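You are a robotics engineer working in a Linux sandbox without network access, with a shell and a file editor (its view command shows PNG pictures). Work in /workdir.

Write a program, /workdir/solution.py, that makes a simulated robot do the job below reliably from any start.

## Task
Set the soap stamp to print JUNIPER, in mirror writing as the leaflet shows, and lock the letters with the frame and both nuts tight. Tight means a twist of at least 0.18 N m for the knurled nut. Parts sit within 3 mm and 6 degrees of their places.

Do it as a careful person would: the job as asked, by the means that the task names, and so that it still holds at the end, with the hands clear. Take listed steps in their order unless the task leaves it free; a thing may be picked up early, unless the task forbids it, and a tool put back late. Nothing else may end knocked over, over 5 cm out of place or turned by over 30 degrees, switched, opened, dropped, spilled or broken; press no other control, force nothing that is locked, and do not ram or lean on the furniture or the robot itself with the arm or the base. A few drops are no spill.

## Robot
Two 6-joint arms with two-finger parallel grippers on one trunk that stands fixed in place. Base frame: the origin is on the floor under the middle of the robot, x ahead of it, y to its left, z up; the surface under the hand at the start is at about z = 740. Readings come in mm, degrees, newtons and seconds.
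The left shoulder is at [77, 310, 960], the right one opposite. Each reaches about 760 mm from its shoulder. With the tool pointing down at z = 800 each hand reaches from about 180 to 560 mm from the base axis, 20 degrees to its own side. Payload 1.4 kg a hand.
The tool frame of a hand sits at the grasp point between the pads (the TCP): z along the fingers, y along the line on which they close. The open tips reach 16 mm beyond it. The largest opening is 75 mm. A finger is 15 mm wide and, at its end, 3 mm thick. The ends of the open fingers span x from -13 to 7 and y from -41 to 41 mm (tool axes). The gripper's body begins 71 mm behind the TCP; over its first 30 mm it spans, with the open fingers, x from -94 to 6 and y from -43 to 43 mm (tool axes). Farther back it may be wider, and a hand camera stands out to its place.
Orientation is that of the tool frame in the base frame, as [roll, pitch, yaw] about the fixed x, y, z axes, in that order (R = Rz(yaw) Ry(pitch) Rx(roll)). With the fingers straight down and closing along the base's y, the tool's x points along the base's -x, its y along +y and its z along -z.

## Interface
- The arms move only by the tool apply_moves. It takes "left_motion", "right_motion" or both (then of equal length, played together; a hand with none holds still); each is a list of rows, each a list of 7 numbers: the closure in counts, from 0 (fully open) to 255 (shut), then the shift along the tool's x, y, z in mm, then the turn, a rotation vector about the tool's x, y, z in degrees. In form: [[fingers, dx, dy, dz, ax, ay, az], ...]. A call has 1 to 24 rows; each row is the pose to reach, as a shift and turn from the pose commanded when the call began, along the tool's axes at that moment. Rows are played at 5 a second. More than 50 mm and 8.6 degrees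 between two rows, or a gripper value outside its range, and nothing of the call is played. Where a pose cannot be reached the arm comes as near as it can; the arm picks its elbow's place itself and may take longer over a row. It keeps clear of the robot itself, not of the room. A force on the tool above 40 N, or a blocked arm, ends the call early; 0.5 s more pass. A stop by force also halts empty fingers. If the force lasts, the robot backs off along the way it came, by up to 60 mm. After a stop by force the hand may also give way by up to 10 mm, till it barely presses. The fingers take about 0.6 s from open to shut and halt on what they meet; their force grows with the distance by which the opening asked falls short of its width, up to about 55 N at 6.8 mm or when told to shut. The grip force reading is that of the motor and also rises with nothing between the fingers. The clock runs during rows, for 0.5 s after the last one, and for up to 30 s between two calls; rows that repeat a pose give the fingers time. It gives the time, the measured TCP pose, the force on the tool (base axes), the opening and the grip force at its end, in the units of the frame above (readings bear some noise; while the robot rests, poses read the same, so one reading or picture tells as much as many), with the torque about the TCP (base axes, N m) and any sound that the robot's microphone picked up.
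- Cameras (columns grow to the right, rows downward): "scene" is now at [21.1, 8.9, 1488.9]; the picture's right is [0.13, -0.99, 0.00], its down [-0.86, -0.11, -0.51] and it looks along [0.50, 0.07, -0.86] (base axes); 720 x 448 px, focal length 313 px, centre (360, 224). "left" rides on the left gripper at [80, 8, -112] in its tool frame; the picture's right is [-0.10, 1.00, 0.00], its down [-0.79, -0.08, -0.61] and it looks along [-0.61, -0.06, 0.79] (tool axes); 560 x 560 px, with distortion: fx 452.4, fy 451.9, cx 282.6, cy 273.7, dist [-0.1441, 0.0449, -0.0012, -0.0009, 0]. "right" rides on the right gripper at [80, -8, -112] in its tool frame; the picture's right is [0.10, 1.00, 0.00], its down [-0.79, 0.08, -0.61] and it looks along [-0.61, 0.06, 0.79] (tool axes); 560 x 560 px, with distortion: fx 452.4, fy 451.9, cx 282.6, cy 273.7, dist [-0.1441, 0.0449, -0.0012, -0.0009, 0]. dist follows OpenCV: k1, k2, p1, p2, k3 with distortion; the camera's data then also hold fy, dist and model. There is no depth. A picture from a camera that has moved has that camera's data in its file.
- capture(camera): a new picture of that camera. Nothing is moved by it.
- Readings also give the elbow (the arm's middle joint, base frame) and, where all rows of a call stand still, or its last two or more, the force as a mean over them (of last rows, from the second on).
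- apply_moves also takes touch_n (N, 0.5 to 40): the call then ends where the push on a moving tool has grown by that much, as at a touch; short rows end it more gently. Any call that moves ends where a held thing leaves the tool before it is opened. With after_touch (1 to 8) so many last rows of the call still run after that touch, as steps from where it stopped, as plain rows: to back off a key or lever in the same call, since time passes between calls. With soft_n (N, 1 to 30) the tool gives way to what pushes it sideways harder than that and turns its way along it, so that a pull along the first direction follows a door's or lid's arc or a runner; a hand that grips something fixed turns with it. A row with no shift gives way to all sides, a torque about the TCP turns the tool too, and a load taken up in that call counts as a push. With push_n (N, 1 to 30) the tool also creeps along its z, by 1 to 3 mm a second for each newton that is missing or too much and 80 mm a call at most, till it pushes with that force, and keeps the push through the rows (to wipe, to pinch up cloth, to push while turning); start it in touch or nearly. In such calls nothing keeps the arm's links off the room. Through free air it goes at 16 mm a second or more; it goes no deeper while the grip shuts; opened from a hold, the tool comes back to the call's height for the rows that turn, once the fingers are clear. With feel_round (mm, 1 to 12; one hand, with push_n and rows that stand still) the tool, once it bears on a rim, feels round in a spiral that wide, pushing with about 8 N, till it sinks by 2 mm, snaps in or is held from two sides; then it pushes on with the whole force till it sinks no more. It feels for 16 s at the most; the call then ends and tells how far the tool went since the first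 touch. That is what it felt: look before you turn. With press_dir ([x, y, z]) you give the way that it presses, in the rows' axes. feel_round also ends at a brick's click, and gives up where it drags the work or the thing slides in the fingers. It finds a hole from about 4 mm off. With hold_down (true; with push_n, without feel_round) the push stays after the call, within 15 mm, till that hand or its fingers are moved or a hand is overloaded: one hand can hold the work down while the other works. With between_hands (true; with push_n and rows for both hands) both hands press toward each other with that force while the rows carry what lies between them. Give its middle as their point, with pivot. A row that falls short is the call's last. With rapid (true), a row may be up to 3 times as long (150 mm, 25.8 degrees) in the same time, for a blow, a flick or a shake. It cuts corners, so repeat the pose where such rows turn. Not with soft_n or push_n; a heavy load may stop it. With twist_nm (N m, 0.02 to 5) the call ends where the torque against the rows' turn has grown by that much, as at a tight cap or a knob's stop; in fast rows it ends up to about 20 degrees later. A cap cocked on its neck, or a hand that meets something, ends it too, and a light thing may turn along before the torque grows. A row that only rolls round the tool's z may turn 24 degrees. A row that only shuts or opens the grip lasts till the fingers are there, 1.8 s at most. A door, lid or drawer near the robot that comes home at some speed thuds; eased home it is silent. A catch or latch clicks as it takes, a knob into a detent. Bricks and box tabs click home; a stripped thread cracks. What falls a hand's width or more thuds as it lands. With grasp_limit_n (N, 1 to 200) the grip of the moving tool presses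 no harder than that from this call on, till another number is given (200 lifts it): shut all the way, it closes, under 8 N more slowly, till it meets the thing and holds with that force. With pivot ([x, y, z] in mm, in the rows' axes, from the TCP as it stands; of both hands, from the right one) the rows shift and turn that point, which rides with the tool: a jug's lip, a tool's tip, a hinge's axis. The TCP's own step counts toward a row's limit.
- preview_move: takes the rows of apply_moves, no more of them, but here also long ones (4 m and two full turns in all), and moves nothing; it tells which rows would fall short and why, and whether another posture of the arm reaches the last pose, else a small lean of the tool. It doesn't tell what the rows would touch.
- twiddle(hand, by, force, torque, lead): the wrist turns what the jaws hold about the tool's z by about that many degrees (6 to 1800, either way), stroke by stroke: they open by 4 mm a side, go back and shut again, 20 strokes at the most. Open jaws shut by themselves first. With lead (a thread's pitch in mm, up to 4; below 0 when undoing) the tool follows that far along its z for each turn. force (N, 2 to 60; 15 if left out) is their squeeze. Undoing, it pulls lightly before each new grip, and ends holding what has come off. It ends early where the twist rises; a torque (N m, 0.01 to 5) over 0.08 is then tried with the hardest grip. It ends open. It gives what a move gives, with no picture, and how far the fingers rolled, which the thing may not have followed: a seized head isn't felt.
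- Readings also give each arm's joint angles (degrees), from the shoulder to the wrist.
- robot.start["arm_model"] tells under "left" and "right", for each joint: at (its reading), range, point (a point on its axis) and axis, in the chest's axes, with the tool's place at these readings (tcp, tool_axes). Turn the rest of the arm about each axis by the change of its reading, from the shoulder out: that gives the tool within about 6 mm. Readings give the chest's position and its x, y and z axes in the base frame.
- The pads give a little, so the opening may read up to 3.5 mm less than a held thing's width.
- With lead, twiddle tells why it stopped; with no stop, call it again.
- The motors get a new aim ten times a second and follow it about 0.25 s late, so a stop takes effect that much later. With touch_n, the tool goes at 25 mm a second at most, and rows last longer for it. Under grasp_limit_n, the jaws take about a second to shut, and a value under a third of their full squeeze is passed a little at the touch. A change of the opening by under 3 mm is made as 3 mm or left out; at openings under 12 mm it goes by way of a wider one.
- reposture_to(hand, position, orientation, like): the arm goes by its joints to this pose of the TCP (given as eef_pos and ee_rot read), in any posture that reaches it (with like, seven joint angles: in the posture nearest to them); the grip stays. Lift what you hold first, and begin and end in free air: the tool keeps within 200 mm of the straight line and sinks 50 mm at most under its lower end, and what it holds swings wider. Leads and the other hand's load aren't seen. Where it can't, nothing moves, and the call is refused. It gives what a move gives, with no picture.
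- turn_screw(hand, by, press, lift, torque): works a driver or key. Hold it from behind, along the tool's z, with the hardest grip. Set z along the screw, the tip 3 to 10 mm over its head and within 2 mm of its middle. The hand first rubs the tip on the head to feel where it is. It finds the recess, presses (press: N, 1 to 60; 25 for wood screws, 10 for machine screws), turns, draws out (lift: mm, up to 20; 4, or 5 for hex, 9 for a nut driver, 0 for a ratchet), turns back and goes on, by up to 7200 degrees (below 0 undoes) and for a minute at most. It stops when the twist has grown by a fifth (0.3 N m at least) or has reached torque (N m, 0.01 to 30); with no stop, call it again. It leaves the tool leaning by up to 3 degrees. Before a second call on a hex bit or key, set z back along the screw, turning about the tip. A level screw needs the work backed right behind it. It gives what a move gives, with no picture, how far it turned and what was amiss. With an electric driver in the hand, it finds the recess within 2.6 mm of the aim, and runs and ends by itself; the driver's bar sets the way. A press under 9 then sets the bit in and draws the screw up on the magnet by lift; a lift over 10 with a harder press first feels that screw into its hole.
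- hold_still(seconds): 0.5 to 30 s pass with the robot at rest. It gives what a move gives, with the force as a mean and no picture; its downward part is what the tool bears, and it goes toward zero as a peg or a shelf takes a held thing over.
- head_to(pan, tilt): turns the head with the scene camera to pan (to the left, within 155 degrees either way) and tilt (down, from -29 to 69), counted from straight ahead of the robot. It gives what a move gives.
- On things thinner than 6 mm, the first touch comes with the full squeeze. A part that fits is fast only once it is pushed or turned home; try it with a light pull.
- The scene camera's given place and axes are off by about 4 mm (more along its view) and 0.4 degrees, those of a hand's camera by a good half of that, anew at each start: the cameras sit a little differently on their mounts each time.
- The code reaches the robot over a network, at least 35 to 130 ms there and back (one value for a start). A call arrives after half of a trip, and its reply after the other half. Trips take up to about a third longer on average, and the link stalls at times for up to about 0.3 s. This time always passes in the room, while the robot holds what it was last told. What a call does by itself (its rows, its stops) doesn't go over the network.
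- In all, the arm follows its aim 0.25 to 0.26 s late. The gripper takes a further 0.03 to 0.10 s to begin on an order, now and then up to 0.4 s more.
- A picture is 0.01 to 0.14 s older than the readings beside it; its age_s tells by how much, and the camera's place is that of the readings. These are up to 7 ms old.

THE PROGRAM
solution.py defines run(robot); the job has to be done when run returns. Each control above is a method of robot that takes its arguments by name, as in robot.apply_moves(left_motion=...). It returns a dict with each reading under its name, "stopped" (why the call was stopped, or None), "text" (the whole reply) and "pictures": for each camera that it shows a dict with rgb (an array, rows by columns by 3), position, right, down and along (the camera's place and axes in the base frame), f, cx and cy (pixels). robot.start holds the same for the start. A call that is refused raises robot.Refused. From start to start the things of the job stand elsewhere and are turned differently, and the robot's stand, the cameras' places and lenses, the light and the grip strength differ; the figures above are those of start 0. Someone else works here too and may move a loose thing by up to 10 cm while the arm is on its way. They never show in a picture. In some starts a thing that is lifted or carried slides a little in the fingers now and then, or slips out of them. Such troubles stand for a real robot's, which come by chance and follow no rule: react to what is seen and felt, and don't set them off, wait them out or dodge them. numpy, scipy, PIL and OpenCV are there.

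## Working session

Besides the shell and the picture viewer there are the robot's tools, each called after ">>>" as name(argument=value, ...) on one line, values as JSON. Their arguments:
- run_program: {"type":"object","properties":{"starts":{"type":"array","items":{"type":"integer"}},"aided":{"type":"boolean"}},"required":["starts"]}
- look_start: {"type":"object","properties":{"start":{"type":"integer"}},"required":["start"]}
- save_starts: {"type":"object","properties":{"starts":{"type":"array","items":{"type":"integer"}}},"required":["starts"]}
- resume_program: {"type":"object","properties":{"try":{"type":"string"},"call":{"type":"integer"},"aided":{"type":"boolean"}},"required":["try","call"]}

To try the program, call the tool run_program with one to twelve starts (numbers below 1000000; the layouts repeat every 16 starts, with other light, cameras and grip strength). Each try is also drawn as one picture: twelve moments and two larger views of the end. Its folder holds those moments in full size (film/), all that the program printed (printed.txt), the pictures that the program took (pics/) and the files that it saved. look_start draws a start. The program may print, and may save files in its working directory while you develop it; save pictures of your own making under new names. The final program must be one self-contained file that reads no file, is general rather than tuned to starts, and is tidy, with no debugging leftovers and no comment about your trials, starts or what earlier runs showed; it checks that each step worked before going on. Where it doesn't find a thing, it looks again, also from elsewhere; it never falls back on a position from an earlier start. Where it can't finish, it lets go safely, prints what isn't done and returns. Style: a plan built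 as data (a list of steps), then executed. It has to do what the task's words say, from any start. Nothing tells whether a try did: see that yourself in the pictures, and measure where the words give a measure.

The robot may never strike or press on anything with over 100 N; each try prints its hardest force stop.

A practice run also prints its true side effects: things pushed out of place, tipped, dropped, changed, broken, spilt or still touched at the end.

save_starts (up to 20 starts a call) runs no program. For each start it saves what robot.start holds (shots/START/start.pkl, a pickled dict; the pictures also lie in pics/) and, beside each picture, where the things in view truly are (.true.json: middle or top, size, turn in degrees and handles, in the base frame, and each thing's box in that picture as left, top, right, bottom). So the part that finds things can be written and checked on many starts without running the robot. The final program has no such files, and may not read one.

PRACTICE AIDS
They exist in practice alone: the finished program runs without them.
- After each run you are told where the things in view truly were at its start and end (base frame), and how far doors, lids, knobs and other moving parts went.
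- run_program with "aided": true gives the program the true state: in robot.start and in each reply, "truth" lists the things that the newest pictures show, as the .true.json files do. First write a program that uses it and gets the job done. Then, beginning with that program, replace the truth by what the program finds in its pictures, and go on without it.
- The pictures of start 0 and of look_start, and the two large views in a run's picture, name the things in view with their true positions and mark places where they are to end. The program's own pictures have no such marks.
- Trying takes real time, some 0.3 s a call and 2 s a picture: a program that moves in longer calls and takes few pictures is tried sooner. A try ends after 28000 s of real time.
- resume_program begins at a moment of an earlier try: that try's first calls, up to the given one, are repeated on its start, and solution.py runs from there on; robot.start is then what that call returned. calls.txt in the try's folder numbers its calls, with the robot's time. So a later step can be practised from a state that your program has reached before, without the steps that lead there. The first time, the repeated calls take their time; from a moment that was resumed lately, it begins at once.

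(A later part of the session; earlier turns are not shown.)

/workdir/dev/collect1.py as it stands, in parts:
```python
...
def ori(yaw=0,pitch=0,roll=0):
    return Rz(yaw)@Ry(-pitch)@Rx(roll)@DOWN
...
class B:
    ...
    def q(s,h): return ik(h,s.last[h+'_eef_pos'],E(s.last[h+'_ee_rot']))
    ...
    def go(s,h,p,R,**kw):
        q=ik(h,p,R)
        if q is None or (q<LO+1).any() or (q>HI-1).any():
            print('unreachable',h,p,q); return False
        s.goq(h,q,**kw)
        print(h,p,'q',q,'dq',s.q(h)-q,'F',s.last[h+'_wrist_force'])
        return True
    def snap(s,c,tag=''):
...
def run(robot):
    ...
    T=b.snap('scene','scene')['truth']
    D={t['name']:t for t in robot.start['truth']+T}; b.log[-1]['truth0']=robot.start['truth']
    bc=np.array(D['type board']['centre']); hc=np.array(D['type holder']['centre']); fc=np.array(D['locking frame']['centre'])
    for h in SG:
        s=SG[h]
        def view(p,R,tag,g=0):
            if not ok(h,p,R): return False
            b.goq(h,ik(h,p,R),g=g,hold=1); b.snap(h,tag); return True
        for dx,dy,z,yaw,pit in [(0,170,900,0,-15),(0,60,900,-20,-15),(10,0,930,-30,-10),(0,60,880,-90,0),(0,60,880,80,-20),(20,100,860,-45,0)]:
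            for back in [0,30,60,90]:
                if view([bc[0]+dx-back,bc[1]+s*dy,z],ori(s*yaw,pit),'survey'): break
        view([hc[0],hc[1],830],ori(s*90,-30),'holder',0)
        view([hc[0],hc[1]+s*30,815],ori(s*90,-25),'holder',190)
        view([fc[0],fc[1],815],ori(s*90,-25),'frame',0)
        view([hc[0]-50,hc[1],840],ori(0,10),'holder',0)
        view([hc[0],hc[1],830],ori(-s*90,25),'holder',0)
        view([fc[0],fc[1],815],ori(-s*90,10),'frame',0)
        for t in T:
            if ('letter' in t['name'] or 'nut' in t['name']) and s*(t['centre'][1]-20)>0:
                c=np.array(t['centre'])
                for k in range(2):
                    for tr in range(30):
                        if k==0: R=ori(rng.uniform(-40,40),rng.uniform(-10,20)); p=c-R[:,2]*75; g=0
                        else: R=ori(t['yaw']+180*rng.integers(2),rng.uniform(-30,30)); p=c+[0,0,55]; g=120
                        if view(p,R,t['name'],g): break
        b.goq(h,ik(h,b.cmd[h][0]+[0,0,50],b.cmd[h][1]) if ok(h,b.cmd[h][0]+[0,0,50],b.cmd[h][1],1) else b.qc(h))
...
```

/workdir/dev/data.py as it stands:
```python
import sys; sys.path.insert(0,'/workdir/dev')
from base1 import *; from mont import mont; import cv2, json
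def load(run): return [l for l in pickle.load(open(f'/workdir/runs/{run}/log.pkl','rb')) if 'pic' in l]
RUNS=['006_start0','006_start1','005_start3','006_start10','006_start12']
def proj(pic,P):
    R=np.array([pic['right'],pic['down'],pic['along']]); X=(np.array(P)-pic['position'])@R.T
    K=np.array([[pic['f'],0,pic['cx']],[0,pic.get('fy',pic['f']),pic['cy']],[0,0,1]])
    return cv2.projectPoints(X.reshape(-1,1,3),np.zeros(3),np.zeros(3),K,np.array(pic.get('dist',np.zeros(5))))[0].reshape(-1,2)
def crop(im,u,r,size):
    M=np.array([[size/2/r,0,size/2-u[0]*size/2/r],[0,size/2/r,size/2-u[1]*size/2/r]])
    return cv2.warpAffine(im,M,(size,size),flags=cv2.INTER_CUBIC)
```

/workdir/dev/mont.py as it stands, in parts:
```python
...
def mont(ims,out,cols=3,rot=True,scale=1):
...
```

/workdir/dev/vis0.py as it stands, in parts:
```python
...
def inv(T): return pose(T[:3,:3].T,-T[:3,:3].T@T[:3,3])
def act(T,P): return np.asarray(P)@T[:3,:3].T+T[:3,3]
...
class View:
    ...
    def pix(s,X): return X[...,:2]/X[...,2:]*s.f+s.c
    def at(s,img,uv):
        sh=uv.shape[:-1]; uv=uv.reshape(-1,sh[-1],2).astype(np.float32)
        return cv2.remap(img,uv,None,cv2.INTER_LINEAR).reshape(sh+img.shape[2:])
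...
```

```bash
cd /workdir; python3 -c "
import sys; sys.path.insert(0,'dev')
from data import *
L=load('006_start0')
mont([L[i]['pic']['rgb'][...,::-1] for i in (1,3,6,7,14,16)],'tmp/m.png',3,True,1)
for s in range(16):
    import glob
    T={}
    for f in glob.glob(f'shots/{s}/pics/*.true.json'):
        for t in json.load(open(f))['things']: T[t['name'],tuple(t['centre'])]=t
    o=[]
    for (n,c),t in sorted(T.items()):
        if 'letter' in n and n[7] not in 'al' or 'nut' in n or 'holder' in n or 'board' in n:
            nm=n[7].upper() if 'letter' in n else {'knurled nut':'nut','type holder':'H','type board':'B'}[n]
            o.append(f\"{nm}({c[0]:.0f},{c[1]:.0f}\"+(f\" y{t['yaw']:.0f}\" if nm!='nut' else '')+(f\" T{t['tilt']}\" if t['tilt'] else '')+')')
    print(s,' '.join(o))
"
```

```text
0 nut(334,76) nut(457,155) E(403,-149 y57) I(478,-78 y166) J(332,214 y-81) N(439,259 y-166 T101) P(409,239 y-159 T29) R(374,167 y8) U(369,-83 y-90) B(405,40 y-90) H(528,40 y-90)
1 nut(434,69) nut(498,240 T61) E(419,-42 y-90) I(443,-86 y-156) J(530,73 y-178) N(366,221 y166 T90) P(528,193 y97 T24) R(376,85 y171 T90) U(480,-137 y94) B(455,40 y-90) H(581,46 y-90)
2 nut(385,-97) nut(430,165) E(341,-117 y23) I(316,144 y63 T90) J(356,37 y-48) N(446,245 y33) P(387,202 y156) R(363,68 y-92) U(449,-156 y26) B(398,26 y-92) H(521,76 y-88)
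3 nut(414,43) nut(478,376 T180) E(482,-81 y176 T101) I(399,-42 y-161) J(447,136 y171) N(468,282 y-52) P(381,193 y1) R(425,304 y96) U(423,3 y81) B(455,140 y-90) H(574,161 y-93)
4 nut(334,22) nut(428,-14) E(454,30 y119) I(489,-18 y-164 T90) J(334,173 y2) N(383,344 y151) P(373,269 y-178) R(422,265 y63) U(388,-65 y-10 T90) B(405,140 y-90) H(530,213 y-96)
5 nut(313,191) nut(376,-164) E(264,-167 y-85 T90) I(317,-177 y64 T90) J(297,-32 y170) N(233,107 y160) P(252,226 y14) R(275,45 y21) U(324,-92 y60) B(305,40 y-90) H(417,81 y90)
6 nut(351,180) nut(451,275) E(383,-12 y39) I(337,121 y180) J(367,267 y-180) N(451,328 y103) P(411,343 y162 T26) R(477,123 y21) U(337,43 y2) B(405,140 y-90) H(528,140 y-90)
7 nut(394,125) nut(412,-215) E(391,-6 y-25) I(334,-5 y-12) J(488,105 y156 T90) N(412,170 y-12) P(355,195 y105 T90) R(417,-167 y-34) U(480,-199 y-103 T22) B(405,-10 y-90) H(526,-41 y-91)
8 nut(369,161) nut(387,-119) E(322,55 y119) I(302,-105 y84) J(280,226 y-60 T90) N(382,241 y124) P(316,133 y-103) R(428,220 y54) U(345,-99 y-175) B(343,20 y-89) H(463,41 y-88)
9 nut(407,-85 T180) nut(485,80) E(563,218 y41) I(452,-132 y-173) J(432,100 y-94) N(514,274 y-3) P(469,204 y-90) R(424,23 y170 T90) U(579,-88 y-63 T20) B(505,40 y-90) H(635,62 y-88)
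10 nut(245,-165) nut(344,-73) E(380,204 y-178) I(308,-138 y151) J(285,172 y-144) N(284,241 y73) P(336,257 y21 T90) R(363,-139 y16) U(259,-113 y-4) B(305,40 y-90) H(430,-47 y86)
11 nut(383,50) nut(426,381) E(284,245 y176) I(319,26 y-90) J(307,342 y-33) N(281,298 y60) P(280,206 y-67) R(365,314 y-167) U(282,132 y179) B(355,190 y-90) H(476,212 y-89)
12 nut(361,-161) nut(379,142 T90) E(269,-42 y-90) I(378,-116 y-97) J(283,244 y-147 T21) N(311,-118 y171) P(229,166 y125 T90) R(212,77 y93 T101) U(232,-55 y-30) B(305,40 y-90) H(424,14 y85)
13 nut(483,-50) nut(503,226) E(370,-12 y-152 T90) I(499,-94 y163) J(413,308 y118 T90) N(378,231 y-36 T90) P(483,271 y-52) R(382,281 y170) U(534,-62 y138 T90) B(455,90 y-90) H(579,119 y-95)
14 nut(450,-177) nut(476,184) E(328,-155 y-39 T90) I(407,-193 y-157) J(330,94 y69) N(331,-3 y-54) P(389,121 y-76) R(346,167 y130) U(332,-118 y-97) B(405,-10 y-90) H(513,27 y-88)
15 nut(281,103) nut(465,374 T180) E(344,105 y15) I(372,45 y-175) J(369,319 y143) N(327,199 y-18) P(298,350 y-169) R(359,413 y32 T90) U(341,-10 y111 T90) B(357,199 y-90) H(466,220 y-91)
```

View /workdir/tmp/m.png

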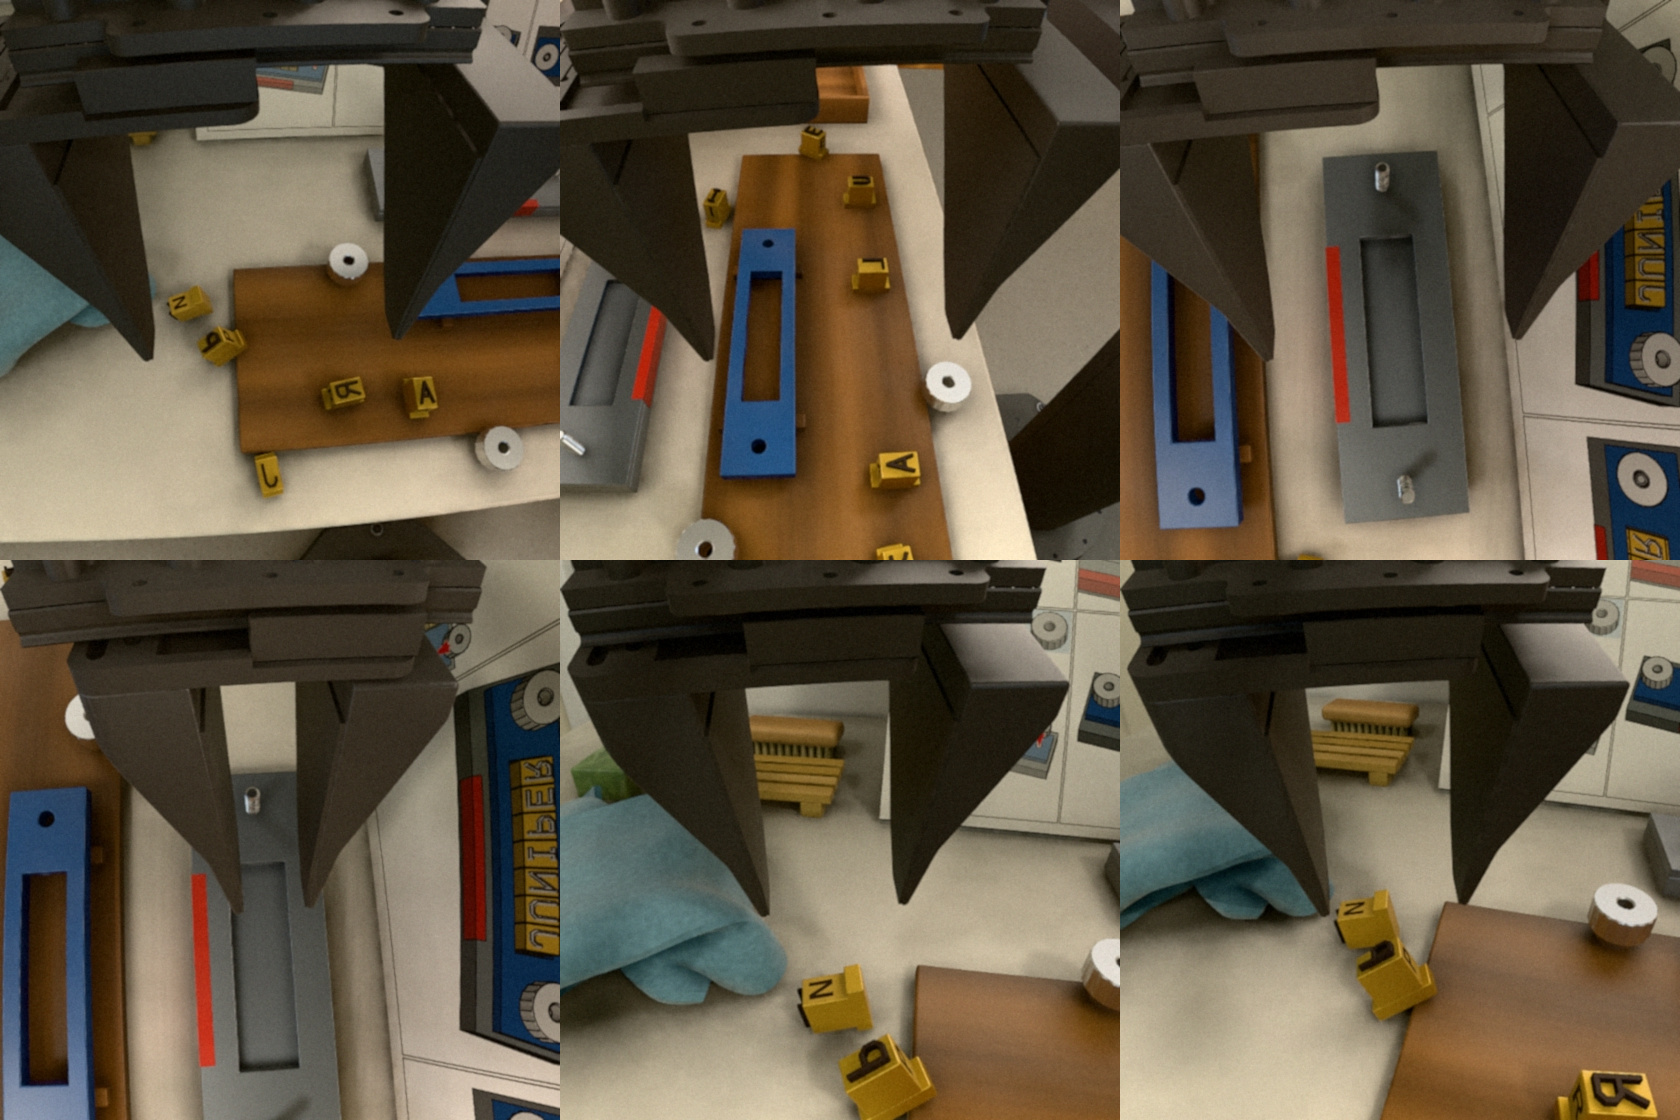

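```bash
cd /workdir; python3 -c "
import sys; sys.path.insert(0,'dev')
from vis0 import *
ims=[]
for s in list(range(18))+[25,41]:
    st=pickle.load(open(f'shots/{s}/start.pkl','rb')); v=View(st['pictures']['scene'])
    X,Y=np.meshgrid(np.arange(800,130,-3.),np.arange(700,-500,-3.),indexing='ij')
    u=v.pix(act(inv(v.T),np.stack([X,Y,0*X+748],-1)))
    ims.append(v.at(v.rgb,u)[...,::-1].astype(np.uint8))
mont(ims,'tmp/m.png',4,False,1)
"
```

```text
(no output)
```

View /workdir/tmp/m.png

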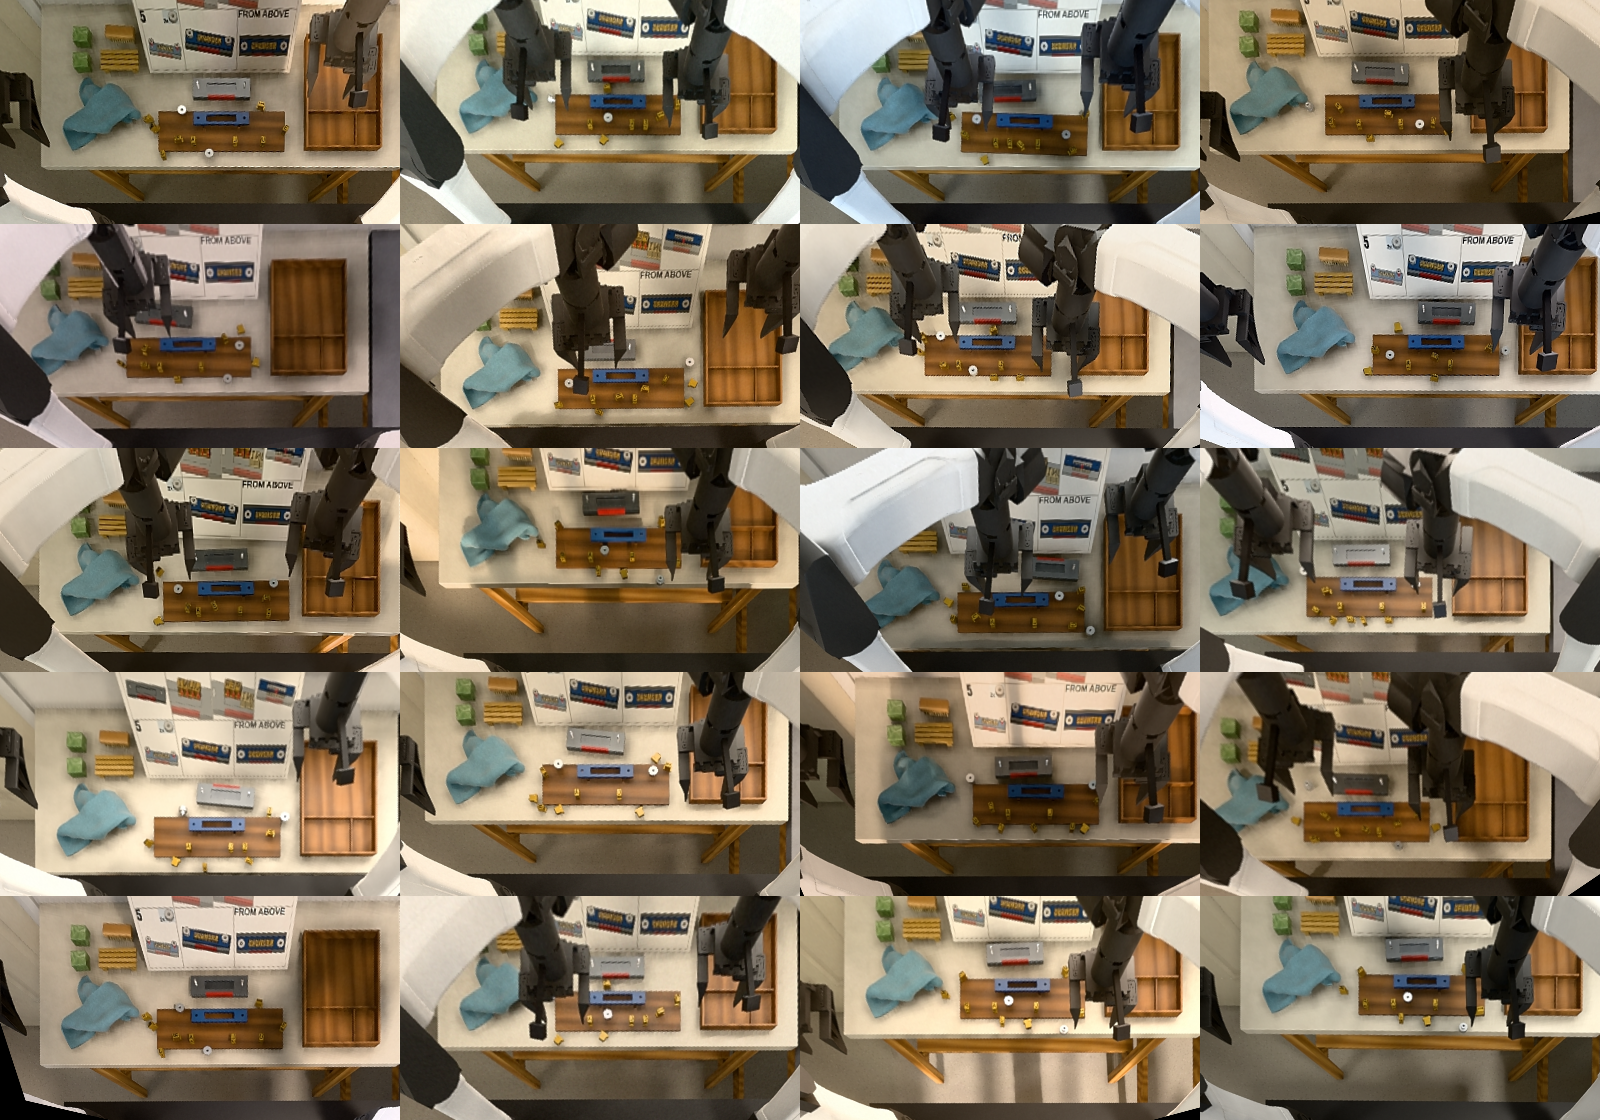

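```bash
cd /workdir; df -h . | tail -1; python3 - <<'E'
s=open('dev/collect1.py').read()
s=s.replace("[(0,170,900,0,-15),(0,60,900,-20,-15),(10,0,930,-30,-10),(0,60,880,-90,0),(0,60,880,80,-20),(20,100,860,-45,0)]","[(-60,130,930,0,-5),(30,130,930,0,-5),(0,40,920,-40,0)]")
s=s.replace("        print(h,p,'q',q,'dq',s.q(h)-q,'F',s.last[h+'_wrist_force'])\n","")
s=s.replace("        view([hc[0],hc[1],830],ori(-s*90,25),'holder',0)\n        view([fc[0],fc[1],815],ori(-s*90,10),'frame',0)\n","")
open('solution.py','w').write(s)
E
grep -n print solution.py
```

```text
/dev/vda        252G  1.9G   80G   3% /
3:np.set_printoptions(suppress=True,precision=2,linewidth=170)
52:            if s.last['stopped']: print('STOP',s.last['stopped']); break
64:            print('unreachable',h,p,q); return False
```

>>> run_program(starts=[2,4,5,6,7,8,25,11,13,14,15,28], aided=true)

```text
start 2: the program ran to its end; ended at 81 s after 67 calls; force stops 0; side effects: none; picture: runs/010_start2/film.png
truly, at the start (base frame, mm): type holder middle [521.0, 76.0, 760.0], turned -88.0 degrees; letter j type block middle [356.0, 37.0, 760.0], turned -48.0 degrees; letter u type block middle [449.0, -156.0, 760.0], turned 26.0 degrees; letter n type block middle [446.0, 245.0, 752.0], turned 33.0 degrees; letter i type block middle [316.0, 144.0, 746.0], turned 63.0 degrees; letter p type block middle [387.0, 202.0, 760.0], turned 156.0 degrees; letter e type block middle [341.0, -117.0, 760.0], turned 23.0 degrees; letter r type block middle [363.0, 68.0, 760.0], turned -92.0 degrees; locking frame middle [429.0, 25.0, 759.0], turned -92.0 degrees; knurled nut middle [430.0, 165.0, 758.0], turned 88.0 degrees; knurled nut middle [385.0, -97.0, 758.0], turned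 133.0 degrees; letter a type block middle [364.0, 109.0, 760.0], turned -92.0 degrees; letter l type block middle [360.0, -14.0, 760.0], turned -92.0 degrees; type board middle [398.0, 26.0, 747.0], turned -92.0 degrees; face cloth middle [461.0, 390.0, 760.0], its own corners [[548.0, 425.0, 772.0], [472.0, 350.0, 742.0], [536.0, 347.0, 747.0], [345.0, 487.0, 750.0]], 28% lying open; gift tray middle [515.0, -320.0, 754.0], turned -90.0 degrees
truly, at the end (base frame, mm): type holder middle [521.0, 76.0, 760.0], turned -88.0 degrees; letter j type block middle [356.0, 37.0, 760.0], turned -48.0 degrees; letter u type block middle [449.0, -156.0, 760.0], turned 26.0 degrees; letter n type block middle [446.0, 245.0, 752.0], turned 33.0 degrees; letter i type block middle [316.0, 144.0, 746.0], turned 63.0 degrees; letter p type block middle [387.0, 202.0, 760.0], turned 156.0 degrees; letter e type block middle [341.0, -117.0, 760.0], turned 23.0 degrees; letter r type block middle [363.0, 68.0, 760.0], turned -92.0 degrees; locking frame middle [429.0, 25.0, 759.0], turned -92.0 degrees; knurled nut middle [430.0, 165.0, 758.0], turned 88.0 degrees; knurled nut middle [385.0, -97.0, 758.0], turned 133.0 degrees; face cloth middle [461.0, 390.0, 760.0], its own corners [[548.0, 425.0, 772.0], [472.0, 350.0, 742.0], [536.0, 347.0, 747.0], [345.0, 487.0, 750.0]], 28% lying open; new lavender soap bar middle [323.0, -764.0, 770.0], turned -1.0 degrees; gift tray middle [515.0, -320.0, 754.0], turned -90.0 degrees; guest soap middle [606.0, 455.0, 752.0], turned -87.0 degrees; date sign middle [445.0, -790.0, 770.0], turned -90.0 degrees

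start 4: the program ran to its end; ended at 83 s after 69 calls; force stops 0; side effects: none; picture: runs/010_start4/film.png
truly, at the start (base frame, mm): type holder middle [530.0, 213.0, 760.0], turned -96.0 degrees; letter j type block middle [334.0, 173.0, 752.0], turned 2.0 degrees; letter u type block middle [388.0, -65.0, 746.0], turned -10.0 degrees; letter n type block middle [383.0, 344.0, 752.0], turned 151.0 degrees; letter i type block middle [489.0, -18.0, 746.0], turned -164.0 degrees; letter p type block middle [373.0, 269.0, 760.0], turned -178.0 degrees; letter e type block middle [454.0, 30.0, 760.0], turned 119.0 degrees; letter r type block middle [422.0, 265.0, 760.0], turned 63.0 degrees; locking frame middle [436.0, 140.0, 759.0], turned -90.0 degrees; knurled nut middle [334.0, 22.0, 750.0], turned 9.0 degrees; knurled nut middle [428.0, -14.0, 758.0], turned 75.0 degrees; letter a type block middle [369.0, 222.0, 760.0], turned -90.0 degrees; letter l type block middle [369.0, 99.0, 760.0], turned -90.0 degrees; type board middle [405.0, 140.0, 747.0], turned -90.0 degrees; new lavender soap bar middle [323.0, -664.0, 770.0], turned -1.0 degrees; new lavender soap bar middle [320.0, -721.0, 770.0], turned 1.0 degrees
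truly, at the end (base frame, mm): type holder middle [530.0, 213.0, 760.0], turned -96.0 degrees; letter j type block middle [334.0, 173.0, 752.0], turned 2.0 degrees; letter u type block middle [388.0, -65.0, 746.0], turned -10.0 degrees; letter n type block middle [383.0, 344.0, 752.0], turned 151.0 degrees; letter i type block middle [489.0, -18.0, 746.0], turned -164.0 degrees; letter p type block middle [373.0, 269.0, 760.0], turned -178.0 degrees; letter e type block middle [454.0, 30.0, 760.0], turned 119.0 degrees; letter r type block middle [422.0, 265.0, 760.0], turned 63.0 degrees; locking frame middle [436.0, 140.0, 759.0], turned -90.0 degrees; knurled nut middle [334.0, 22.0, 750.0], turned 9.0 degrees; knurled nut middle [428.0, -14.0, 758.0], turned 75.0 degrees; new lavender soap bar middle [323.0, -664.0, 770.0], turned -1.0 degrees; face cloth middle [461.0, 490.0, 760.0], its own corners [[548.0, 525.0, 772.0], [472.0, 450.0, 742.0], [536.0, 447.0, 747.0], [344.0, 587.0, 750.0]], 28% lying open; new lavender soap bar middle [320.0, -721.0, 770.0], turned 1.0 degrees; date sign middle [445.0, -690.0, 770.0], turned -90.0 degrees; letter a type block middle [369.0, 222.0, 760.0], turned -90.0 degrees

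start 5: the program ran to its end; ended at 91 s after 70 calls; force stops 0; side effects: none; picture: runs/010_start5/film.png
truly, at the start (base frame, mm): type holder middle [417.0, 81.0, 760.0], turned 90.0 degrees; letter j type block middle [297.0, -32.0, 760.0], turned 170.0 degrees; letter u type block middle [324.0, -92.0, 760.0], turned 60.0 degrees; letter n type block middle [233.0, 107.0, 752.0], turned 160.0 degrees; letter i type block middle [317.0, -177.0, 746.0], turned 64.0 degrees; letter p type block middle [252.0, 226.0, 760.0], turned 14.0 degrees; letter e type block middle [264.0, -167.0, 746.0], turned -85.0 degrees; letter r type block middle [275.0, 45.0, 760.0], turned 21.0 degrees; locking frame middle [336.0, 40.0, 759.0], turned -90.0 degrees; knurled nut middle [313.0, 191.0, 758.0], turned 148.0 degrees; knurled nut middle [376.0, -164.0, 750.0], turned -151.0 degrees; letter a type block middle [269.0, 122.0, 760.0], turned -90.0 degrees; letter l type block middle [269.0, -1.0, 760.0], turned -90.0 degrees; type board middle [305.0, 40.0, 747.0], turned -90.0 degrees; gift tray middle [415.0, -320.0, 754.0], turned -90.0 degrees; leaflet middle [580.0, 38.0, 873.0], turned -89.0 degrees
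truly, at the end (base frame, mm): type holder middle [417.0, 81.0, 760.0], turned 90.0 degrees; letter j type block middle [297.0, -32.0, 760.0], turned 170.0 degrees; letter u type block middle [324.0, -92.0, 760.0], turned 60.0 degrees; letter n type block middle [233.0, 107.0, 752.0], turned 160.0 degrees; letter i type block middle [317.0, -177.0, 746.0], turned 64.0 degrees; letter p type block middle [252.0, 226.0, 760.0], turned 14.0 degrees; letter e type block middle [264.0, -167.0, 746.0], turned -85.0 degrees; letter r type block middle [275.0, 45.0, 760.0], turned 21.0 degrees; locking frame middle [336.0, 40.0, 759.0], turned -90.0 degrees; knurled nut middle [313.0, 191.0, 758.0], turned 148.0 degrees; knurled nut middle [376.0, -164.0, 750.0], turned -151.0 degrees; face cloth middle [361.0, 390.0, 760.0], its own corners [[448.0, 425.0, 772.0], [372.0, 350.0, 742.0], [436.0, 347.0, 747.0], [245.0, 487.0, 750.0]], 28% lying open; gift tray middle [415.0, -320.0, 754.0], turned -90.0 degrees; guest soap middle [506.0, 455.0, 752.0], turned -87.0 degrees; slatted soap dish middle [512.0, 343.0, 749.0], turned -90.0 degrees; date sign middle [345.0, -790.0, 770.0], turned -90.0 degrees

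start 6: the program ran to its end; ended at 89 s after 69 calls; force stops 0; side effects: none; picture: runs/010_start6/film.png
truly, at the start (base frame, mm): type holder middle [528.0, 140.0, 760.0], turned -90.0 degrees; letter j type block middle [367.0, 267.0, 760.0], turned -180.0 degrees; letter u type block middle [337.0, 43.0, 752.0], turned 2.0 degrees; letter n type block middle [451.0, 328.0, 760.0], turned 103.0 degrees; letter i type block middle [337.0, 121.0, 752.0], turned 180.0 degrees; letter p type block middle [411.0, 343.0, 756.0], turned 162.0 degrees; letter e type block middle [383.0, -12.0, 760.0], turned 39.0 degrees; letter r type block middle [477.0, 123.0, 752.0], turned 21.0 degrees; locking frame middle [436.0, 140.0, 759.0], turned -90.0 degrees; knurled nut middle [451.0, 275.0, 758.0], turned -31.0 degrees; knurled nut middle [351.0, 180.0, 758.0], turned 55.0 degrees; letter a type block middle [369.0, 222.0, 760.0], turned -90.0 degrees; letter l type block middle [369.0, 99.0, 760.0], turned -90.0 degrees; type board middle [405.0, 140.0, 747.0], turned -90.0 degrees; face cloth middle [461.0, 490.0, 760.0], its own corners [[548.0, 525.0, 772.0], [472.0, 450.0, 742.0], [536.0, 447.0, 747.0], [345.0, 587.0, 750.0]], 28% lying open; gift tray middle [515.0, -220.0, 754.0], turned -90.0 degrees
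truly, at the end (base frame, mm): type holder middle [528.0, 140.0, 760.0], turned -90.0 degrees; letter j type block middle [367.0, 267.0, 760.0], turned -180.0 degrees; letter u type block middle [337.0, 43.0, 752.0], turned 2.0 degrees; letter n type block middle [451.0, 328.0, 760.0], turned 103.0 degrees; letter i type block middle [337.0, 121.0, 752.0], turned 180.0 degrees; letter p type block middle [411.0, 343.0, 756.0], turned 162.0 degrees; letter e type block middle [383.0, -12.0, 760.0], turned 39.0 degrees; letter r type block middle [477.0, 123.0, 752.0], turned 21.0 degrees; locking frame middle [436.0, 140.0, 759.0], turned -90.0 degrees; knurled nut middle [451.0, 275.0, 758.0], turned -31.0 degrees; knurled nut middle [351.0, 180.0, 758.0], turned 55.0 degrees; face cloth middle [461.0, 490.0, 760.0], its own corners [[548.0, 525.0, 772.0], [472.0, 450.0, 742.0], [536.0, 447.0, 747.0], [345.0, 587.0, 750.0]], 28% lying open; new lavender soap bar middle [323.0, -664.0, 770.0], turned -1.0 degrees; new lavender soap bar middle [320.0, -721.0, 770.0], turned 1.0 degrees; letter a type block middle [369.0, 222.0, 760.0], turned -90.0 degrees; date sign middle [445.0, -690.0, 770.0], turned -90.0 degrees

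start 7: the program ran to its end; ended at 99 s after 71 calls; force stops 0; side effects: none; picture: runs/010_start7/film.png
truly, at the start (base frame, mm): type holder middle [526.0, -41.0, 760.0], turned -91.0 degrees; letter j type block middle [488.0, 105.0, 746.0], turned 156.0 degrees; letter u type block middle [480.0, -199.0, 756.0], turned -103.0 degrees; letter n type block middle [412.0, 170.0, 760.0], turned -12.0 degrees; letter i type block middle [334.0, -5.0, 752.0], turned -12.0 degrees; letter p type block middle [355.0, 195.0, 746.0], turned 105.0 degrees; letter e type block middle [391.0, -6.0, 760.0], turned -25.0 degrees; letter r type block middle [417.0, -167.0, 760.0], turned -34.0 degrees; locking frame middle [436.0, -10.0, 759.0], turned -90.0 degrees; knurled nut middle [394.0, 125.0, 758.0], turned -123.0 degrees; knurled nut middle [412.0, -215.0, 750.0], turned 168.0 degrees; face cloth middle [461.0, 340.0, 760.0], its own corners [[548.0, 375.0, 772.0], [472.0, 300.0, 742.0], [536.0, 297.0, 747.0], [345.0, 437.0, 750.0]], 28% lying open; letter l type block middle [369.0, -51.0, 760.0], turned -90.0 degrees; type board middle [405.0, -10.0, 747.0], turned -90.0 degrees; letter a type block middle [369.0, 72.0, 760.0], turned -90.0 degrees; guest soap middle [606.0, 405.0, 752.0], turned -87.0 degrees
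truly, at the end (base frame, mm): type holder middle [526.0, -41.0, 760.0], turned -91.0 degrees; letter j type block middle [488.0, 105.0, 746.0], turned 156.0 degrees; letter u type block middle [480.0, -199.0, 756.0], turned -103.0 degrees; letter n type block middle [412.0, 170.0, 760.0], turned -12.0 degrees; letter i type block middle [334.0, -5.0, 752.0], turned -12.0 degrees; letter p type block middle [355.0, 195.0, 746.0], turned 105.0 degrees; letter e type block middle [391.0, -6.0, 760.0], turned -25.0 degrees; letter r type block middle [417.0, -167.0, 760.0], turned -34.0 degrees; locking frame middle [436.0, -10.0, 759.0], turned -90.0 degrees; knurled nut middle [394.0, 125.0, 758.0], turned -123.0 degrees; knurled nut middle [412.0, -215.0, 750.0], turned 168.0 degrees; face cloth middle [461.0, 340.0, 760.0], its own corners [[548.0, 375.0, 772.0], [472.0, 300.0, 742.0], [536.0, 297.0, 747.0], [345.0, 437.0, 750.0]], 28% lying open; gift tray middle [515.0, -370.0, 754.0], turned -90.0 degrees; guest soap middle [606.0, 405.0, 752.0], turned -87.0 degrees; slatted soap dish middle [612.0, 293.0, 749.0], turned -90.0 degrees; letter a type block middle [369.0, 72.0, 760.0], turned -90.0 degrees

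start 8: the program ran to its end; ended at 91 s after 69 calls; force stops 0; side effects: none; picture: runs/010_start8/film.png
truly, at the start (base frame, mm): type holder middle [463.0, 41.0, 760.0], turned -88.0 degrees; letter j type block middle [280.0, 226.0, 746.0], turned -60.0 degrees; letter u type block middle [345.0, -99.0, 760.0], turned -175.0 degrees; letter n type block middle [382.0, 241.0, 752.0], turned 124.0 degrees; letter i type block middle [302.0, -105.0, 760.0], turned 84.0 degrees; letter p type block middle [316.0, 133.0, 760.0], turned -103.0 degrees; letter e type block middle [322.0, 55.0, 760.0], turned 119.0 degrees; letter r type block middle [428.0, 220.0, 752.0], turned 54.0 degrees; locking frame middle [374.0, 21.0, 759.0], turned -89.0 degrees; knurled nut middle [369.0, 161.0, 758.0], turned 91.0 degrees; knurled nut middle [387.0, -119.0, 758.0], turned 87.0 degrees; letter a type block middle [306.0, 102.0, 760.0], turned -89.0 degrees; type board middle [343.0, 20.0, 747.0], turned -89.0 degrees; letter l type block middle [308.0, -21.0, 760.0], turned -89.0 degrees; face cloth middle [411.0, 390.0, 760.0], its own corners [[498.0, 425.0, 772.0], [422.0, 350.0, 742.0], [486.0, 347.0, 747.0], [295.0, 487.0, 750.0]], 28% lying open; gift tray middle [465.0, -320.0, 754.0], turned -90.0 degrees
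truly, at the end (base frame, mm): type holder middle [463.0, 41.0, 760.0], turned -88.0 degrees; letter j type block middle [280.0, 226.0, 746.0], turned -60.0 degrees; letter u type block middle [345.0, -99.0, 760.0], turned -175.0 degrees; letter n type block middle [382.0, 241.0, 752.0], turned 124.0 degrees; letter i type block middle [302.0, -105.0, 760.0], turned 84.0 degrees; letter p type block middle [316.0, 133.0, 760.0], turned -103.0 degrees; letter e type block middle [322.0, 55.0, 760.0], turned 119.0 degrees; letter r type block middle [428.0, 220.0, 752.0], turned 54.0 degrees; locking frame middle [374.0, 21.0, 759.0], turned -89.0 degrees; knurled nut middle [369.0, 161.0, 758.0], turned 91.0 degrees; knurled nut middle [387.0, -119.0, 758.0], turned 87.0 degrees; face cloth middle [411.0, 390.0, 760.0], its own corners [[498.0, 425.0, 772.0], [422.0, 350.0, 742.0], [486.0, 347.0, 747.0], [295.0, 487.0, 750.0]], 28% lying open; gift tray middle [465.0, -320.0, 754.0], turned -90.0 degrees; guest soap middle [556.0, 455.0, 752.0], turned -87.0 degrees; new lavender soap bar middle [273.0, -764.0, 770.0], turned -1.0 degrees; slatted soap dish middle [562.0, 343.0, 749.0], turned -90.0 degrees

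start 25: the program ran to its end; ended at 66 s after 55 calls; force stops 0; side effects: none; picture: runs/010_start25/film.png
truly, at the start (base frame, mm): type holder middle [635.0, 62.0, 760.0], turned -88.0 degrees; letter j type block middle [432.0, 100.0, 752.0], turned -94.0 degrees; letter u type block middle [579.0, -88.0, 756.0], turned -63.0 degrees; letter n type block middle [514.0, 274.0, 752.0], turned -3.0 degrees; letter i type block middle [452.0, -132.0, 760.0], turned -173.0 degrees; letter p type block middle [469.0, 204.0, 760.0], turned -90.0 degrees; letter e type block middle [563.0, 218.0, 760.0], turned 41.0 degrees; letter r type block middle [424.0, 23.0, 746.0], turned 170.0 degrees; locking frame middle [536.0, 40.0, 759.0], turned -90.0 degrees; knurled nut middle [485.0, 80.0, 758.0], turned -19.0 degrees; knurled nut middle [407.0, -85.0, 750.0], turned -68.0 degrees; letter l type block middle [469.0, -1.0, 760.0], turned -90.0 degrees; type board middle [505.0, 40.0, 747.0], turned -90.0 degrees; letter a type block middle [469.0, 122.0, 760.0], turned -90.0 degrees; face cloth middle [561.0, 390.0, 760.0], its own corners [[648.0, 425.0, 772.0], [572.0, 350.0, 742.0], [636.0, 347.0, 747.0], [445.0, 487.0, 750.0]], 28% lying open; gift tray middle [615.0, -320.0, 754.0], turned -90.0 degrees
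truly, at the end (base frame, mm): type holder middle [635.0, 62.0, 760.0], turned -88.0 degrees; letter j type block middle [432.0, 100.0, 752.0], turned -94.0 degrees; letter u type block middle [579.0, -88.0, 756.0], turned -63.0 degrees; letter n type block middle [514.0, 274.0, 752.0], turned -3.0 degrees; letter i type block middle [452.0, -132.0, 760.0], turned -173.0 degrees; letter p type block middle [469.0, 204.0, 760.0], turned -90.0 degrees; letter e type block middle [563.0, 218.0, 760.0], turned 41.0 degrees; letter r type block middle [424.0, 23.0, 746.0], turned 170.0 degrees; locking frame middle [536.0, 40.0, 759.0], turned -90.0 degrees; knurled nut middle [485.0, 80.0, 758.0], turned -19.0 degrees; knurled nut middle [407.0, -85.0, 750.0], turned -68.0 degrees; face cloth middle [561.0, 390.0, 760.0], its own corners [[648.0, 425.0, 772.0], [572.0, 350.0, 742.0], [636.0, 347.0, 747.0], [445.0, 487.0, 750.0]], 28% lying open; new lavender soap bar middle [423.0, -764.0, 770.0], turned -1.0 degrees; gift tray middle [615.0, -320.0, 754.0], turned -90.0 degrees

start 11: the program ran to its end; ended at 105 s after 69 calls; force stops 0; side effects: none; picture: runs/010_start11/film.png
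truly, at the start (base frame, mm): type holder middle [476.0, 212.0, 760.0], turned -89.0 degrees; letter j type block middle [307.0, 342.0, 760.0], turned -33.0 degrees; letter u type block middle [282.0, 132.0, 752.0], turned 179.0 degrees; letter n type block middle [281.0, 298.0, 752.0], turned 60.0 degrees; letter i type block middle [319.0, 26.0, 760.0], turned -90.0 degrees; letter p type block middle [280.0, 206.0, 752.0], turned -67.0 degrees; letter e type block middle [284.0, 245.0, 752.0], turned 176.0 degrees; letter r type block middle [365.0, 314.0, 760.0], turned -167.0 degrees; locking frame middle [386.0, 190.0, 759.0], turned -90.0 degrees; knurled nut middle [426.0, 381.0, 750.0], turned 91.0 degrees; knurled nut middle [383.0, 50.0, 758.0], turned 90.0 degrees; letter a type block middle [319.0, 272.0, 760.0], turned -90.0 degrees; letter l type block middle [319.0, 149.0, 760.0], turned -90.0 degrees; type board middle [355.0, 190.0, 747.0], turned -90.0 degrees; gift tray middle [465.0, -170.0, 754.0], turned -90.0 degrees; face cloth middle [411.0, 540.0, 760.0], its own corners [[498.0, 575.0, 772.0], [422.0, 500.0, 742.0], [486.0, 497.0, 747.0], [295.0, 637.0, 750.0]], 28% lying open
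truly, at the end (base frame, mm): type holder middle [476.0, 212.0, 760.0], turned -89.0 degrees; letter j type block middle [307.0, 342.0, 760.0], turned -33.0 degrees; letter u type block middle [282.0, 132.0, 752.0], turned 179.0 degrees; letter n type block middle [281.0, 298.0, 752.0], turned 60.0 degrees; letter i type block middle [319.0, 26.0, 760.0], turned -90.0 degrees; letter p type block middle [280.0, 206.0, 752.0], turned -67.0 degrees; letter e type block middle [284.0, 245.0, 752.0], turned 176.0 degrees; letter r type block middle [365.0, 314.0, 760.0], turned -167.0 degrees; locking frame middle [386.0, 190.0, 759.0], turned -90.0 degrees; knurled nut middle [443.0, 326.0, 750.0], turned 87.0 degrees; knurled nut middle [383.0, 50.0, 758.0], turned 90.0 degrees; new lavender soap bar middle [273.0, -614.0, 770.0], turned -1.0 degrees; face cloth middle [411.0, 540.0, 760.0], its own corners [[498.0, 575.0, 772.0], [422.0, 500.0, 742.0], [486.0, 497.0, 747.0], [295.0, 637.0, 750.0]], 28% lying open; new lavender soap bar middle [270.0, -671.0, 770.0], turned 1.0 degrees; date sign middle [395.0, -640.0, 770.0], turned -90.0 degrees; letter a type block middle [319.0, 272.0, 760.0], turned -90.0 degrees

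start 13: the program ran to its end; ended at 87 s after 69 calls; force stops 0; side effects: none; picture: runs/010_start13/film.png
truly, at the start (base frame, mm): type holder middle [579.0, 119.0, 760.0], turned -95.0 degrees; letter j type block middle [413.0, 308.0, 746.0], turned 118.0 degrees; letter u type block middle [534.0, -62.0, 746.0], turned 138.0 degrees; letter n type block middle [378.0, 231.0, 746.0], turned -36.0 degrees; letter i type block middle [499.0, -94.0, 760.0], turned 163.0 degrees; letter p type block middle [483.0, 271.0, 760.0], turned -52.0 degrees; letter e type block middle [370.0, -12.0, 746.0], turned -152.0 degrees; letter r type block middle [382.0, 281.0, 752.0], turned 170.0 degrees; locking frame middle [486.0, 90.0, 759.0], turned -90.0 degrees; knurled nut middle [503.0, 226.0, 758.0], turned -11.0 degrees; knurled nut middle [483.0, -50.0, 758.0], turned 90.0 degrees; letter l type block middle [419.0, 49.0, 760.0], turned -90.0 degrees; face cloth middle [511.0, 440.0, 760.0], its own corners [[598.0, 475.0, 772.0], [522.0, 400.0, 742.0], [586.0, 397.0, 747.0], [394.0, 537.0, 750.0]], 28% lying open; type board middle [455.0, 90.0, 747.0], turned -90.0 degrees; gift tray middle [565.0, -270.0, 754.0], turned -90.0 degrees; letter a type block middle [419.0, 172.0, 760.0], turned -90.0 degrees
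truly, at the end (base frame, mm): type holder middle [579.0, 119.0, 760.0], turned -95.0 degrees; letter j type block middle [413.0, 308.0, 746.0], turned 118.0 degrees; letter u type block middle [534.0, -62.0, 746.0], turned 138.0 degrees; letter n type block middle [378.0, 231.0, 746.0], turned -36.0 degrees; letter i type block middle [499.0, -94.0, 760.0], turned 163.0 degrees; letter p type block middle [483.0, 271.0, 760.0], turned -52.0 degrees; letter e type block middle [370.0, -12.0, 746.0], turned -152.0 degrees; letter r type block middle [382.0, 281.0, 752.0], turned 170.0 degrees; locking frame middle [486.0, 90.0, 759.0], turned -90.0 degrees; knurled nut middle [503.0, 226.0, 758.0], turned -11.0 degrees; knurled nut middle [483.0, -50.0, 758.0], turned 90.0 degrees; face cloth middle [511.0, 440.0, 760.0], its own corners [[598.0, 475.0, 772.0], [522.0, 400.0, 742.0], [586.0, 397.0, 747.0], [394.0, 537.0, 750.0]], 28% lying open; new lavender soap bar middle [373.0, -714.0, 770.0], turned -1.0 degrees; letter a type block middle [419.0, 172.0, 760.0], turned -90.0 degrees; new lavender soap bar middle [370.0, -771.0, 770.0], turned 1.0 degrees; gift tray middle [565.0, -270.0, 754.0], turned -90.0 degrees

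start 14: the program ran to its end; ended at 89 s after 67 calls; force stops 0; side effects: none; picture: runs/010_start14/film.png
truly, at the start (base frame, mm): type holder middle [513.0, 27.0, 760.0], turned -88.0 degrees; letter j type block middle [330.0, 94.0, 752.0], turned 69.0 degrees; letter u type block middle [332.0, -118.0, 752.0], turned -97.0 degrees; letter n type block middle [331.0, -3.0, 752.0], turned -54.0 degrees; letter i type block middle [407.0, -193.0, 760.0], turned -157.0 degrees; letter p type block middle [389.0, 121.0, 760.0], turned -76.0 degrees; letter e type block middle [328.0, -155.0, 746.0], turned -39.0 degrees; letter r type block middle [346.0, 167.0, 760.0], turned 130.0 degrees; locking frame middle [436.0, -10.0, 759.0], turned -90.0 degrees; knurled nut middle [476.0, 184.0, 750.0], turned -44.0 degrees; knurled nut middle [450.0, -177.0, 758.0], turned -128.0 degrees; letter l type block middle [369.0, -51.0, 760.0], turned -90.0 degrees; face cloth middle [461.0, 340.0, 760.0], its own corners [[548.0, 375.0, 772.0], [472.0, 300.0, 742.0], [536.0, 297.0, 747.0], [345.0, 437.0, 750.0]], 28% lying open; type board middle [405.0, -10.0, 747.0], turned -90.0 degrees; letter a type block middle [369.0, 72.0, 760.0], turned -90.0 degrees; gift tray middle [515.0, -370.0, 754.0], turned -90.0 degrees
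truly, at the end (base frame, mm): type holder middle [513.0, 27.0, 760.0], turned -88.0 degrees; letter j type block middle [330.0, 94.0, 752.0], turned 69.0 degrees; letter u type block middle [332.0, -118.0, 752.0], turned -97.0 degrees; letter n type block middle [331.0, -3.0, 752.0], turned -54.0 degrees; letter i type block middle [407.0, -193.0, 760.0], turned -157.0 degrees; letter p type block middle [389.0, 121.0, 760.0], turned -76.0 degrees; letter e type block middle [328.0, -155.0, 746.0], turned -39.0 degrees; letter r type block middle [346.0, 167.0, 760.0], turned 130.0 degrees; locking frame middle [436.0, -10.0, 759.0], turned -90.0 degrees; knurled nut middle [476.0, 184.0, 750.0], turned -44.0 degrees; knurled nut middle [450.0, -177.0, 758.0], turned -128.0 degrees; face cloth middle [461.0, 340.0, 760.0], its own corners [[548.0, 375.0, 772.0], [472.0, 300.0, 742.0], [536.0, 297.0, 747.0], [345.0, 437.0, 750.0]], 28% lying open; gift tray middle [515.0, -370.0, 754.0], turned -90.0 degrees; guest soap middle [606.0, 405.0, 752.0], turned -87.0 degrees; new lavender soap bar middle [323.0, -814.0, 770.0], turned -1.0 degrees; slatted soap dish middle [612.0, 293.0, 749.0], turned -90.0 degrees

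start 15: the program ran to its end; ended at 81 s after 69 calls; force stops 0; side effects: none; picture: runs/010_start15/film.png
truly, at the start (base frame, mm): type holder middle [466.0, 220.0, 760.0], turned -91.0 degrees; letter j type block middle [369.0, 319.0, 760.0], turned 143.0 degrees; letter u type block middle [341.0, -10.0, 746.0], turned 111.0 degrees; letter n type block middle [327.0, 199.0, 760.0], turned -18.0 degrees; letter i type block middle [372.0, 45.0, 760.0], turned -175.0 degrees; letter p type block middle [298.0, 350.0, 760.0], turned -169.0 degrees; letter e type block middle [344.0, 105.0, 760.0], turned 15.0 degrees; letter r type block middle [359.0, 413.0, 746.0], turned 32.0 degrees; locking frame middle [388.0, 199.0, 759.0], turned -90.0 degrees; knurled nut middle [465.0, 374.0, 750.0], turned 102.0 degrees; knurled nut middle [281.0, 103.0, 750.0], turned 15.0 degrees; letter a type block middle [321.0, 281.0, 760.0], turned -90.0 degrees; letter l type block middle [321.0, 158.0, 760.0], turned -90.0 degrees; type board middle [357.0, 199.0, 747.0], turned -90.0 degrees; gift tray middle [465.0, -170.0, 754.0], turned -90.0 degrees; leaflet middle [627.0, 182.0, 873.0], turned -88.0 degrees
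truly, at the end (base frame, mm): type holder middle [466.0, 220.0, 760.0], turned -91.0 degrees; letter j type block middle [369.0, 319.0, 760.0], turned 143.0 degrees; letter u type block middle [341.0, -10.0, 746.0], turned 111.0 degrees; letter n type block middle [327.0, 199.0, 760.0], turned -18.0 degrees; letter i type block middle [372.0, 45.0, 760.0], turned -175.0 degrees; letter p type block middle [298.0, 350.0, 760.0], turned -169.0 degrees; letter e type block middle [344.0, 105.0, 760.0], turned 15.0 degrees; letter r type block middle [359.0, 413.0, 746.0], turned 32.0 degrees; locking frame middle [388.0, 199.0, 759.0], turned -90.0 degrees; knurled nut middle [465.0, 374.0, 750.0], turned 102.0 degrees; knurled nut middle [281.0, 103.0, 750.0], turned 15.0 degrees; new lavender soap bar middle [273.0, -614.0, 770.0], turned -1.0 degrees; face cloth middle [411.0, 540.0, 760.0], its own corners [[498.0, 575.0, 772.0], [422.0, 500.0, 742.0], [486.0, 497.0, 747.0], [295.0, 637.0, 750.0]], 28% lying open; letter a type block middle [321.0, 281.0, 760.0], turned -90.0 degrees; new lavender soap bar middle [270.0, -671.0, 770.0], turned 1.0 degrees; date sign middle [395.0, -640.0, 770.0], turned -90.0 degrees

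start 28: the program ran to its end; ended at 78 s after 65 calls; force stops 0; side effects: none; picture: runs/010_start28/film.png
truly, at the start (base frame, mm): type holder middle [424.0, 14.0, 760.0], turned 85.0 degrees; letter j type block middle [283.0, 244.0, 756.0], turned -147.0 degrees; letter u type block middle [232.0, -55.0, 752.0], turned -30.0 degrees; letter n type block middle [311.0, -118.0, 760.0], turned 171.0 degrees; letter i type block middle [378.0, -116.0, 752.0], turned -97.0 degrees; letter p type block middle [229.0, 166.0, 746.0], turned 125.0 degrees; letter e type block middle [269.0, -42.0, 760.0], turned -90.0 degrees; letter r type block middle [212.0, 77.0, 751.0], turned 93.0 degrees; locking frame middle [336.0, 40.0, 759.0], turned -90.0 degrees; knurled nut middle [379.0, 142.0, 752.0], turned 87.0 degrees; knurled nut middle [361.0, -161.0, 750.0], turned 52.0 degrees; letter a type block middle [269.0, 122.0, 760.0], turned -90.0 degrees; gift tray middle [415.0, -320.0, 754.0], turned -90.0 degrees; letter l type block middle [269.0, -1.0, 760.0], turned -90.0 degrees; type board middle [305.0, 40.0, 747.0], turned -90.0 degrees; leaflet middle [578.0, 40.0, 873.0], turned -90.0 degrees
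truly, at the end (base frame, mm): type holder middle [424.0, 14.0, 760.0], turned 85.0 degrees; letter j type block middle [283.0, 244.0, 756.0], turned -147.0 degrees; letter u type block middle [232.0, -55.0, 752.0], turned -30.0 degrees; letter n type block middle [311.0, -118.0, 760.0], turned 171.0 degrees; letter i type block middle [378.0, -116.0, 752.0], turned -97.0 degrees; letter p type block middle [229.0, 166.0, 746.0], turned 125.0 degrees; letter e type block middle [269.0, -42.0, 760.0], turned -90.0 degrees; letter r type block middle [212.0, 77.0, 751.0], turned 93.0 degrees; locking frame middle [336.0, 40.0, 759.0], turned -90.0 degrees; knurled nut middle [379.0, 142.0, 752.0], turned 87.0 degrees; knurled nut middle [361.0, -161.0, 750.0], turned 52.0 degrees; gift tray middle [415.0, -320.0, 754.0], turned -90.0 degrees; sign holder middle [345.0, -790.0, 750.0], turned -90.0 degrees; face cloth middle [361.0, 390.0, 760.0], its own corners [[448.0, 425.0, 772.0], [372.0, 350.0, 742.0], [436.0, 347.0, 747.0], [245.0, 487.0, 750.0]], 28% lying open
```

```bash
cd /workdir; cat >> dev/data.py <<'E'
import glob
RUNS2=sorted(os.path.basename(p) for p in glob.glob('/workdir/runs/010_*'))
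ALL=RUNS+RUNS2
E
python3 -c "
import sys; sys.path.insert(0,'dev')
from vis0 import *
ims=[]
for r in RUNS2:
    L=[l for l in load(r) if l['tag']=='survey']
    for l in (L[0],[l for l in L if l['cam']=='right'][0]):
        ims.append(l['pic']['rgb'][:330,:,::-1])
mont(ims,'tmp/m.png',4,True,.75)
"
```

```text
(no output)
```

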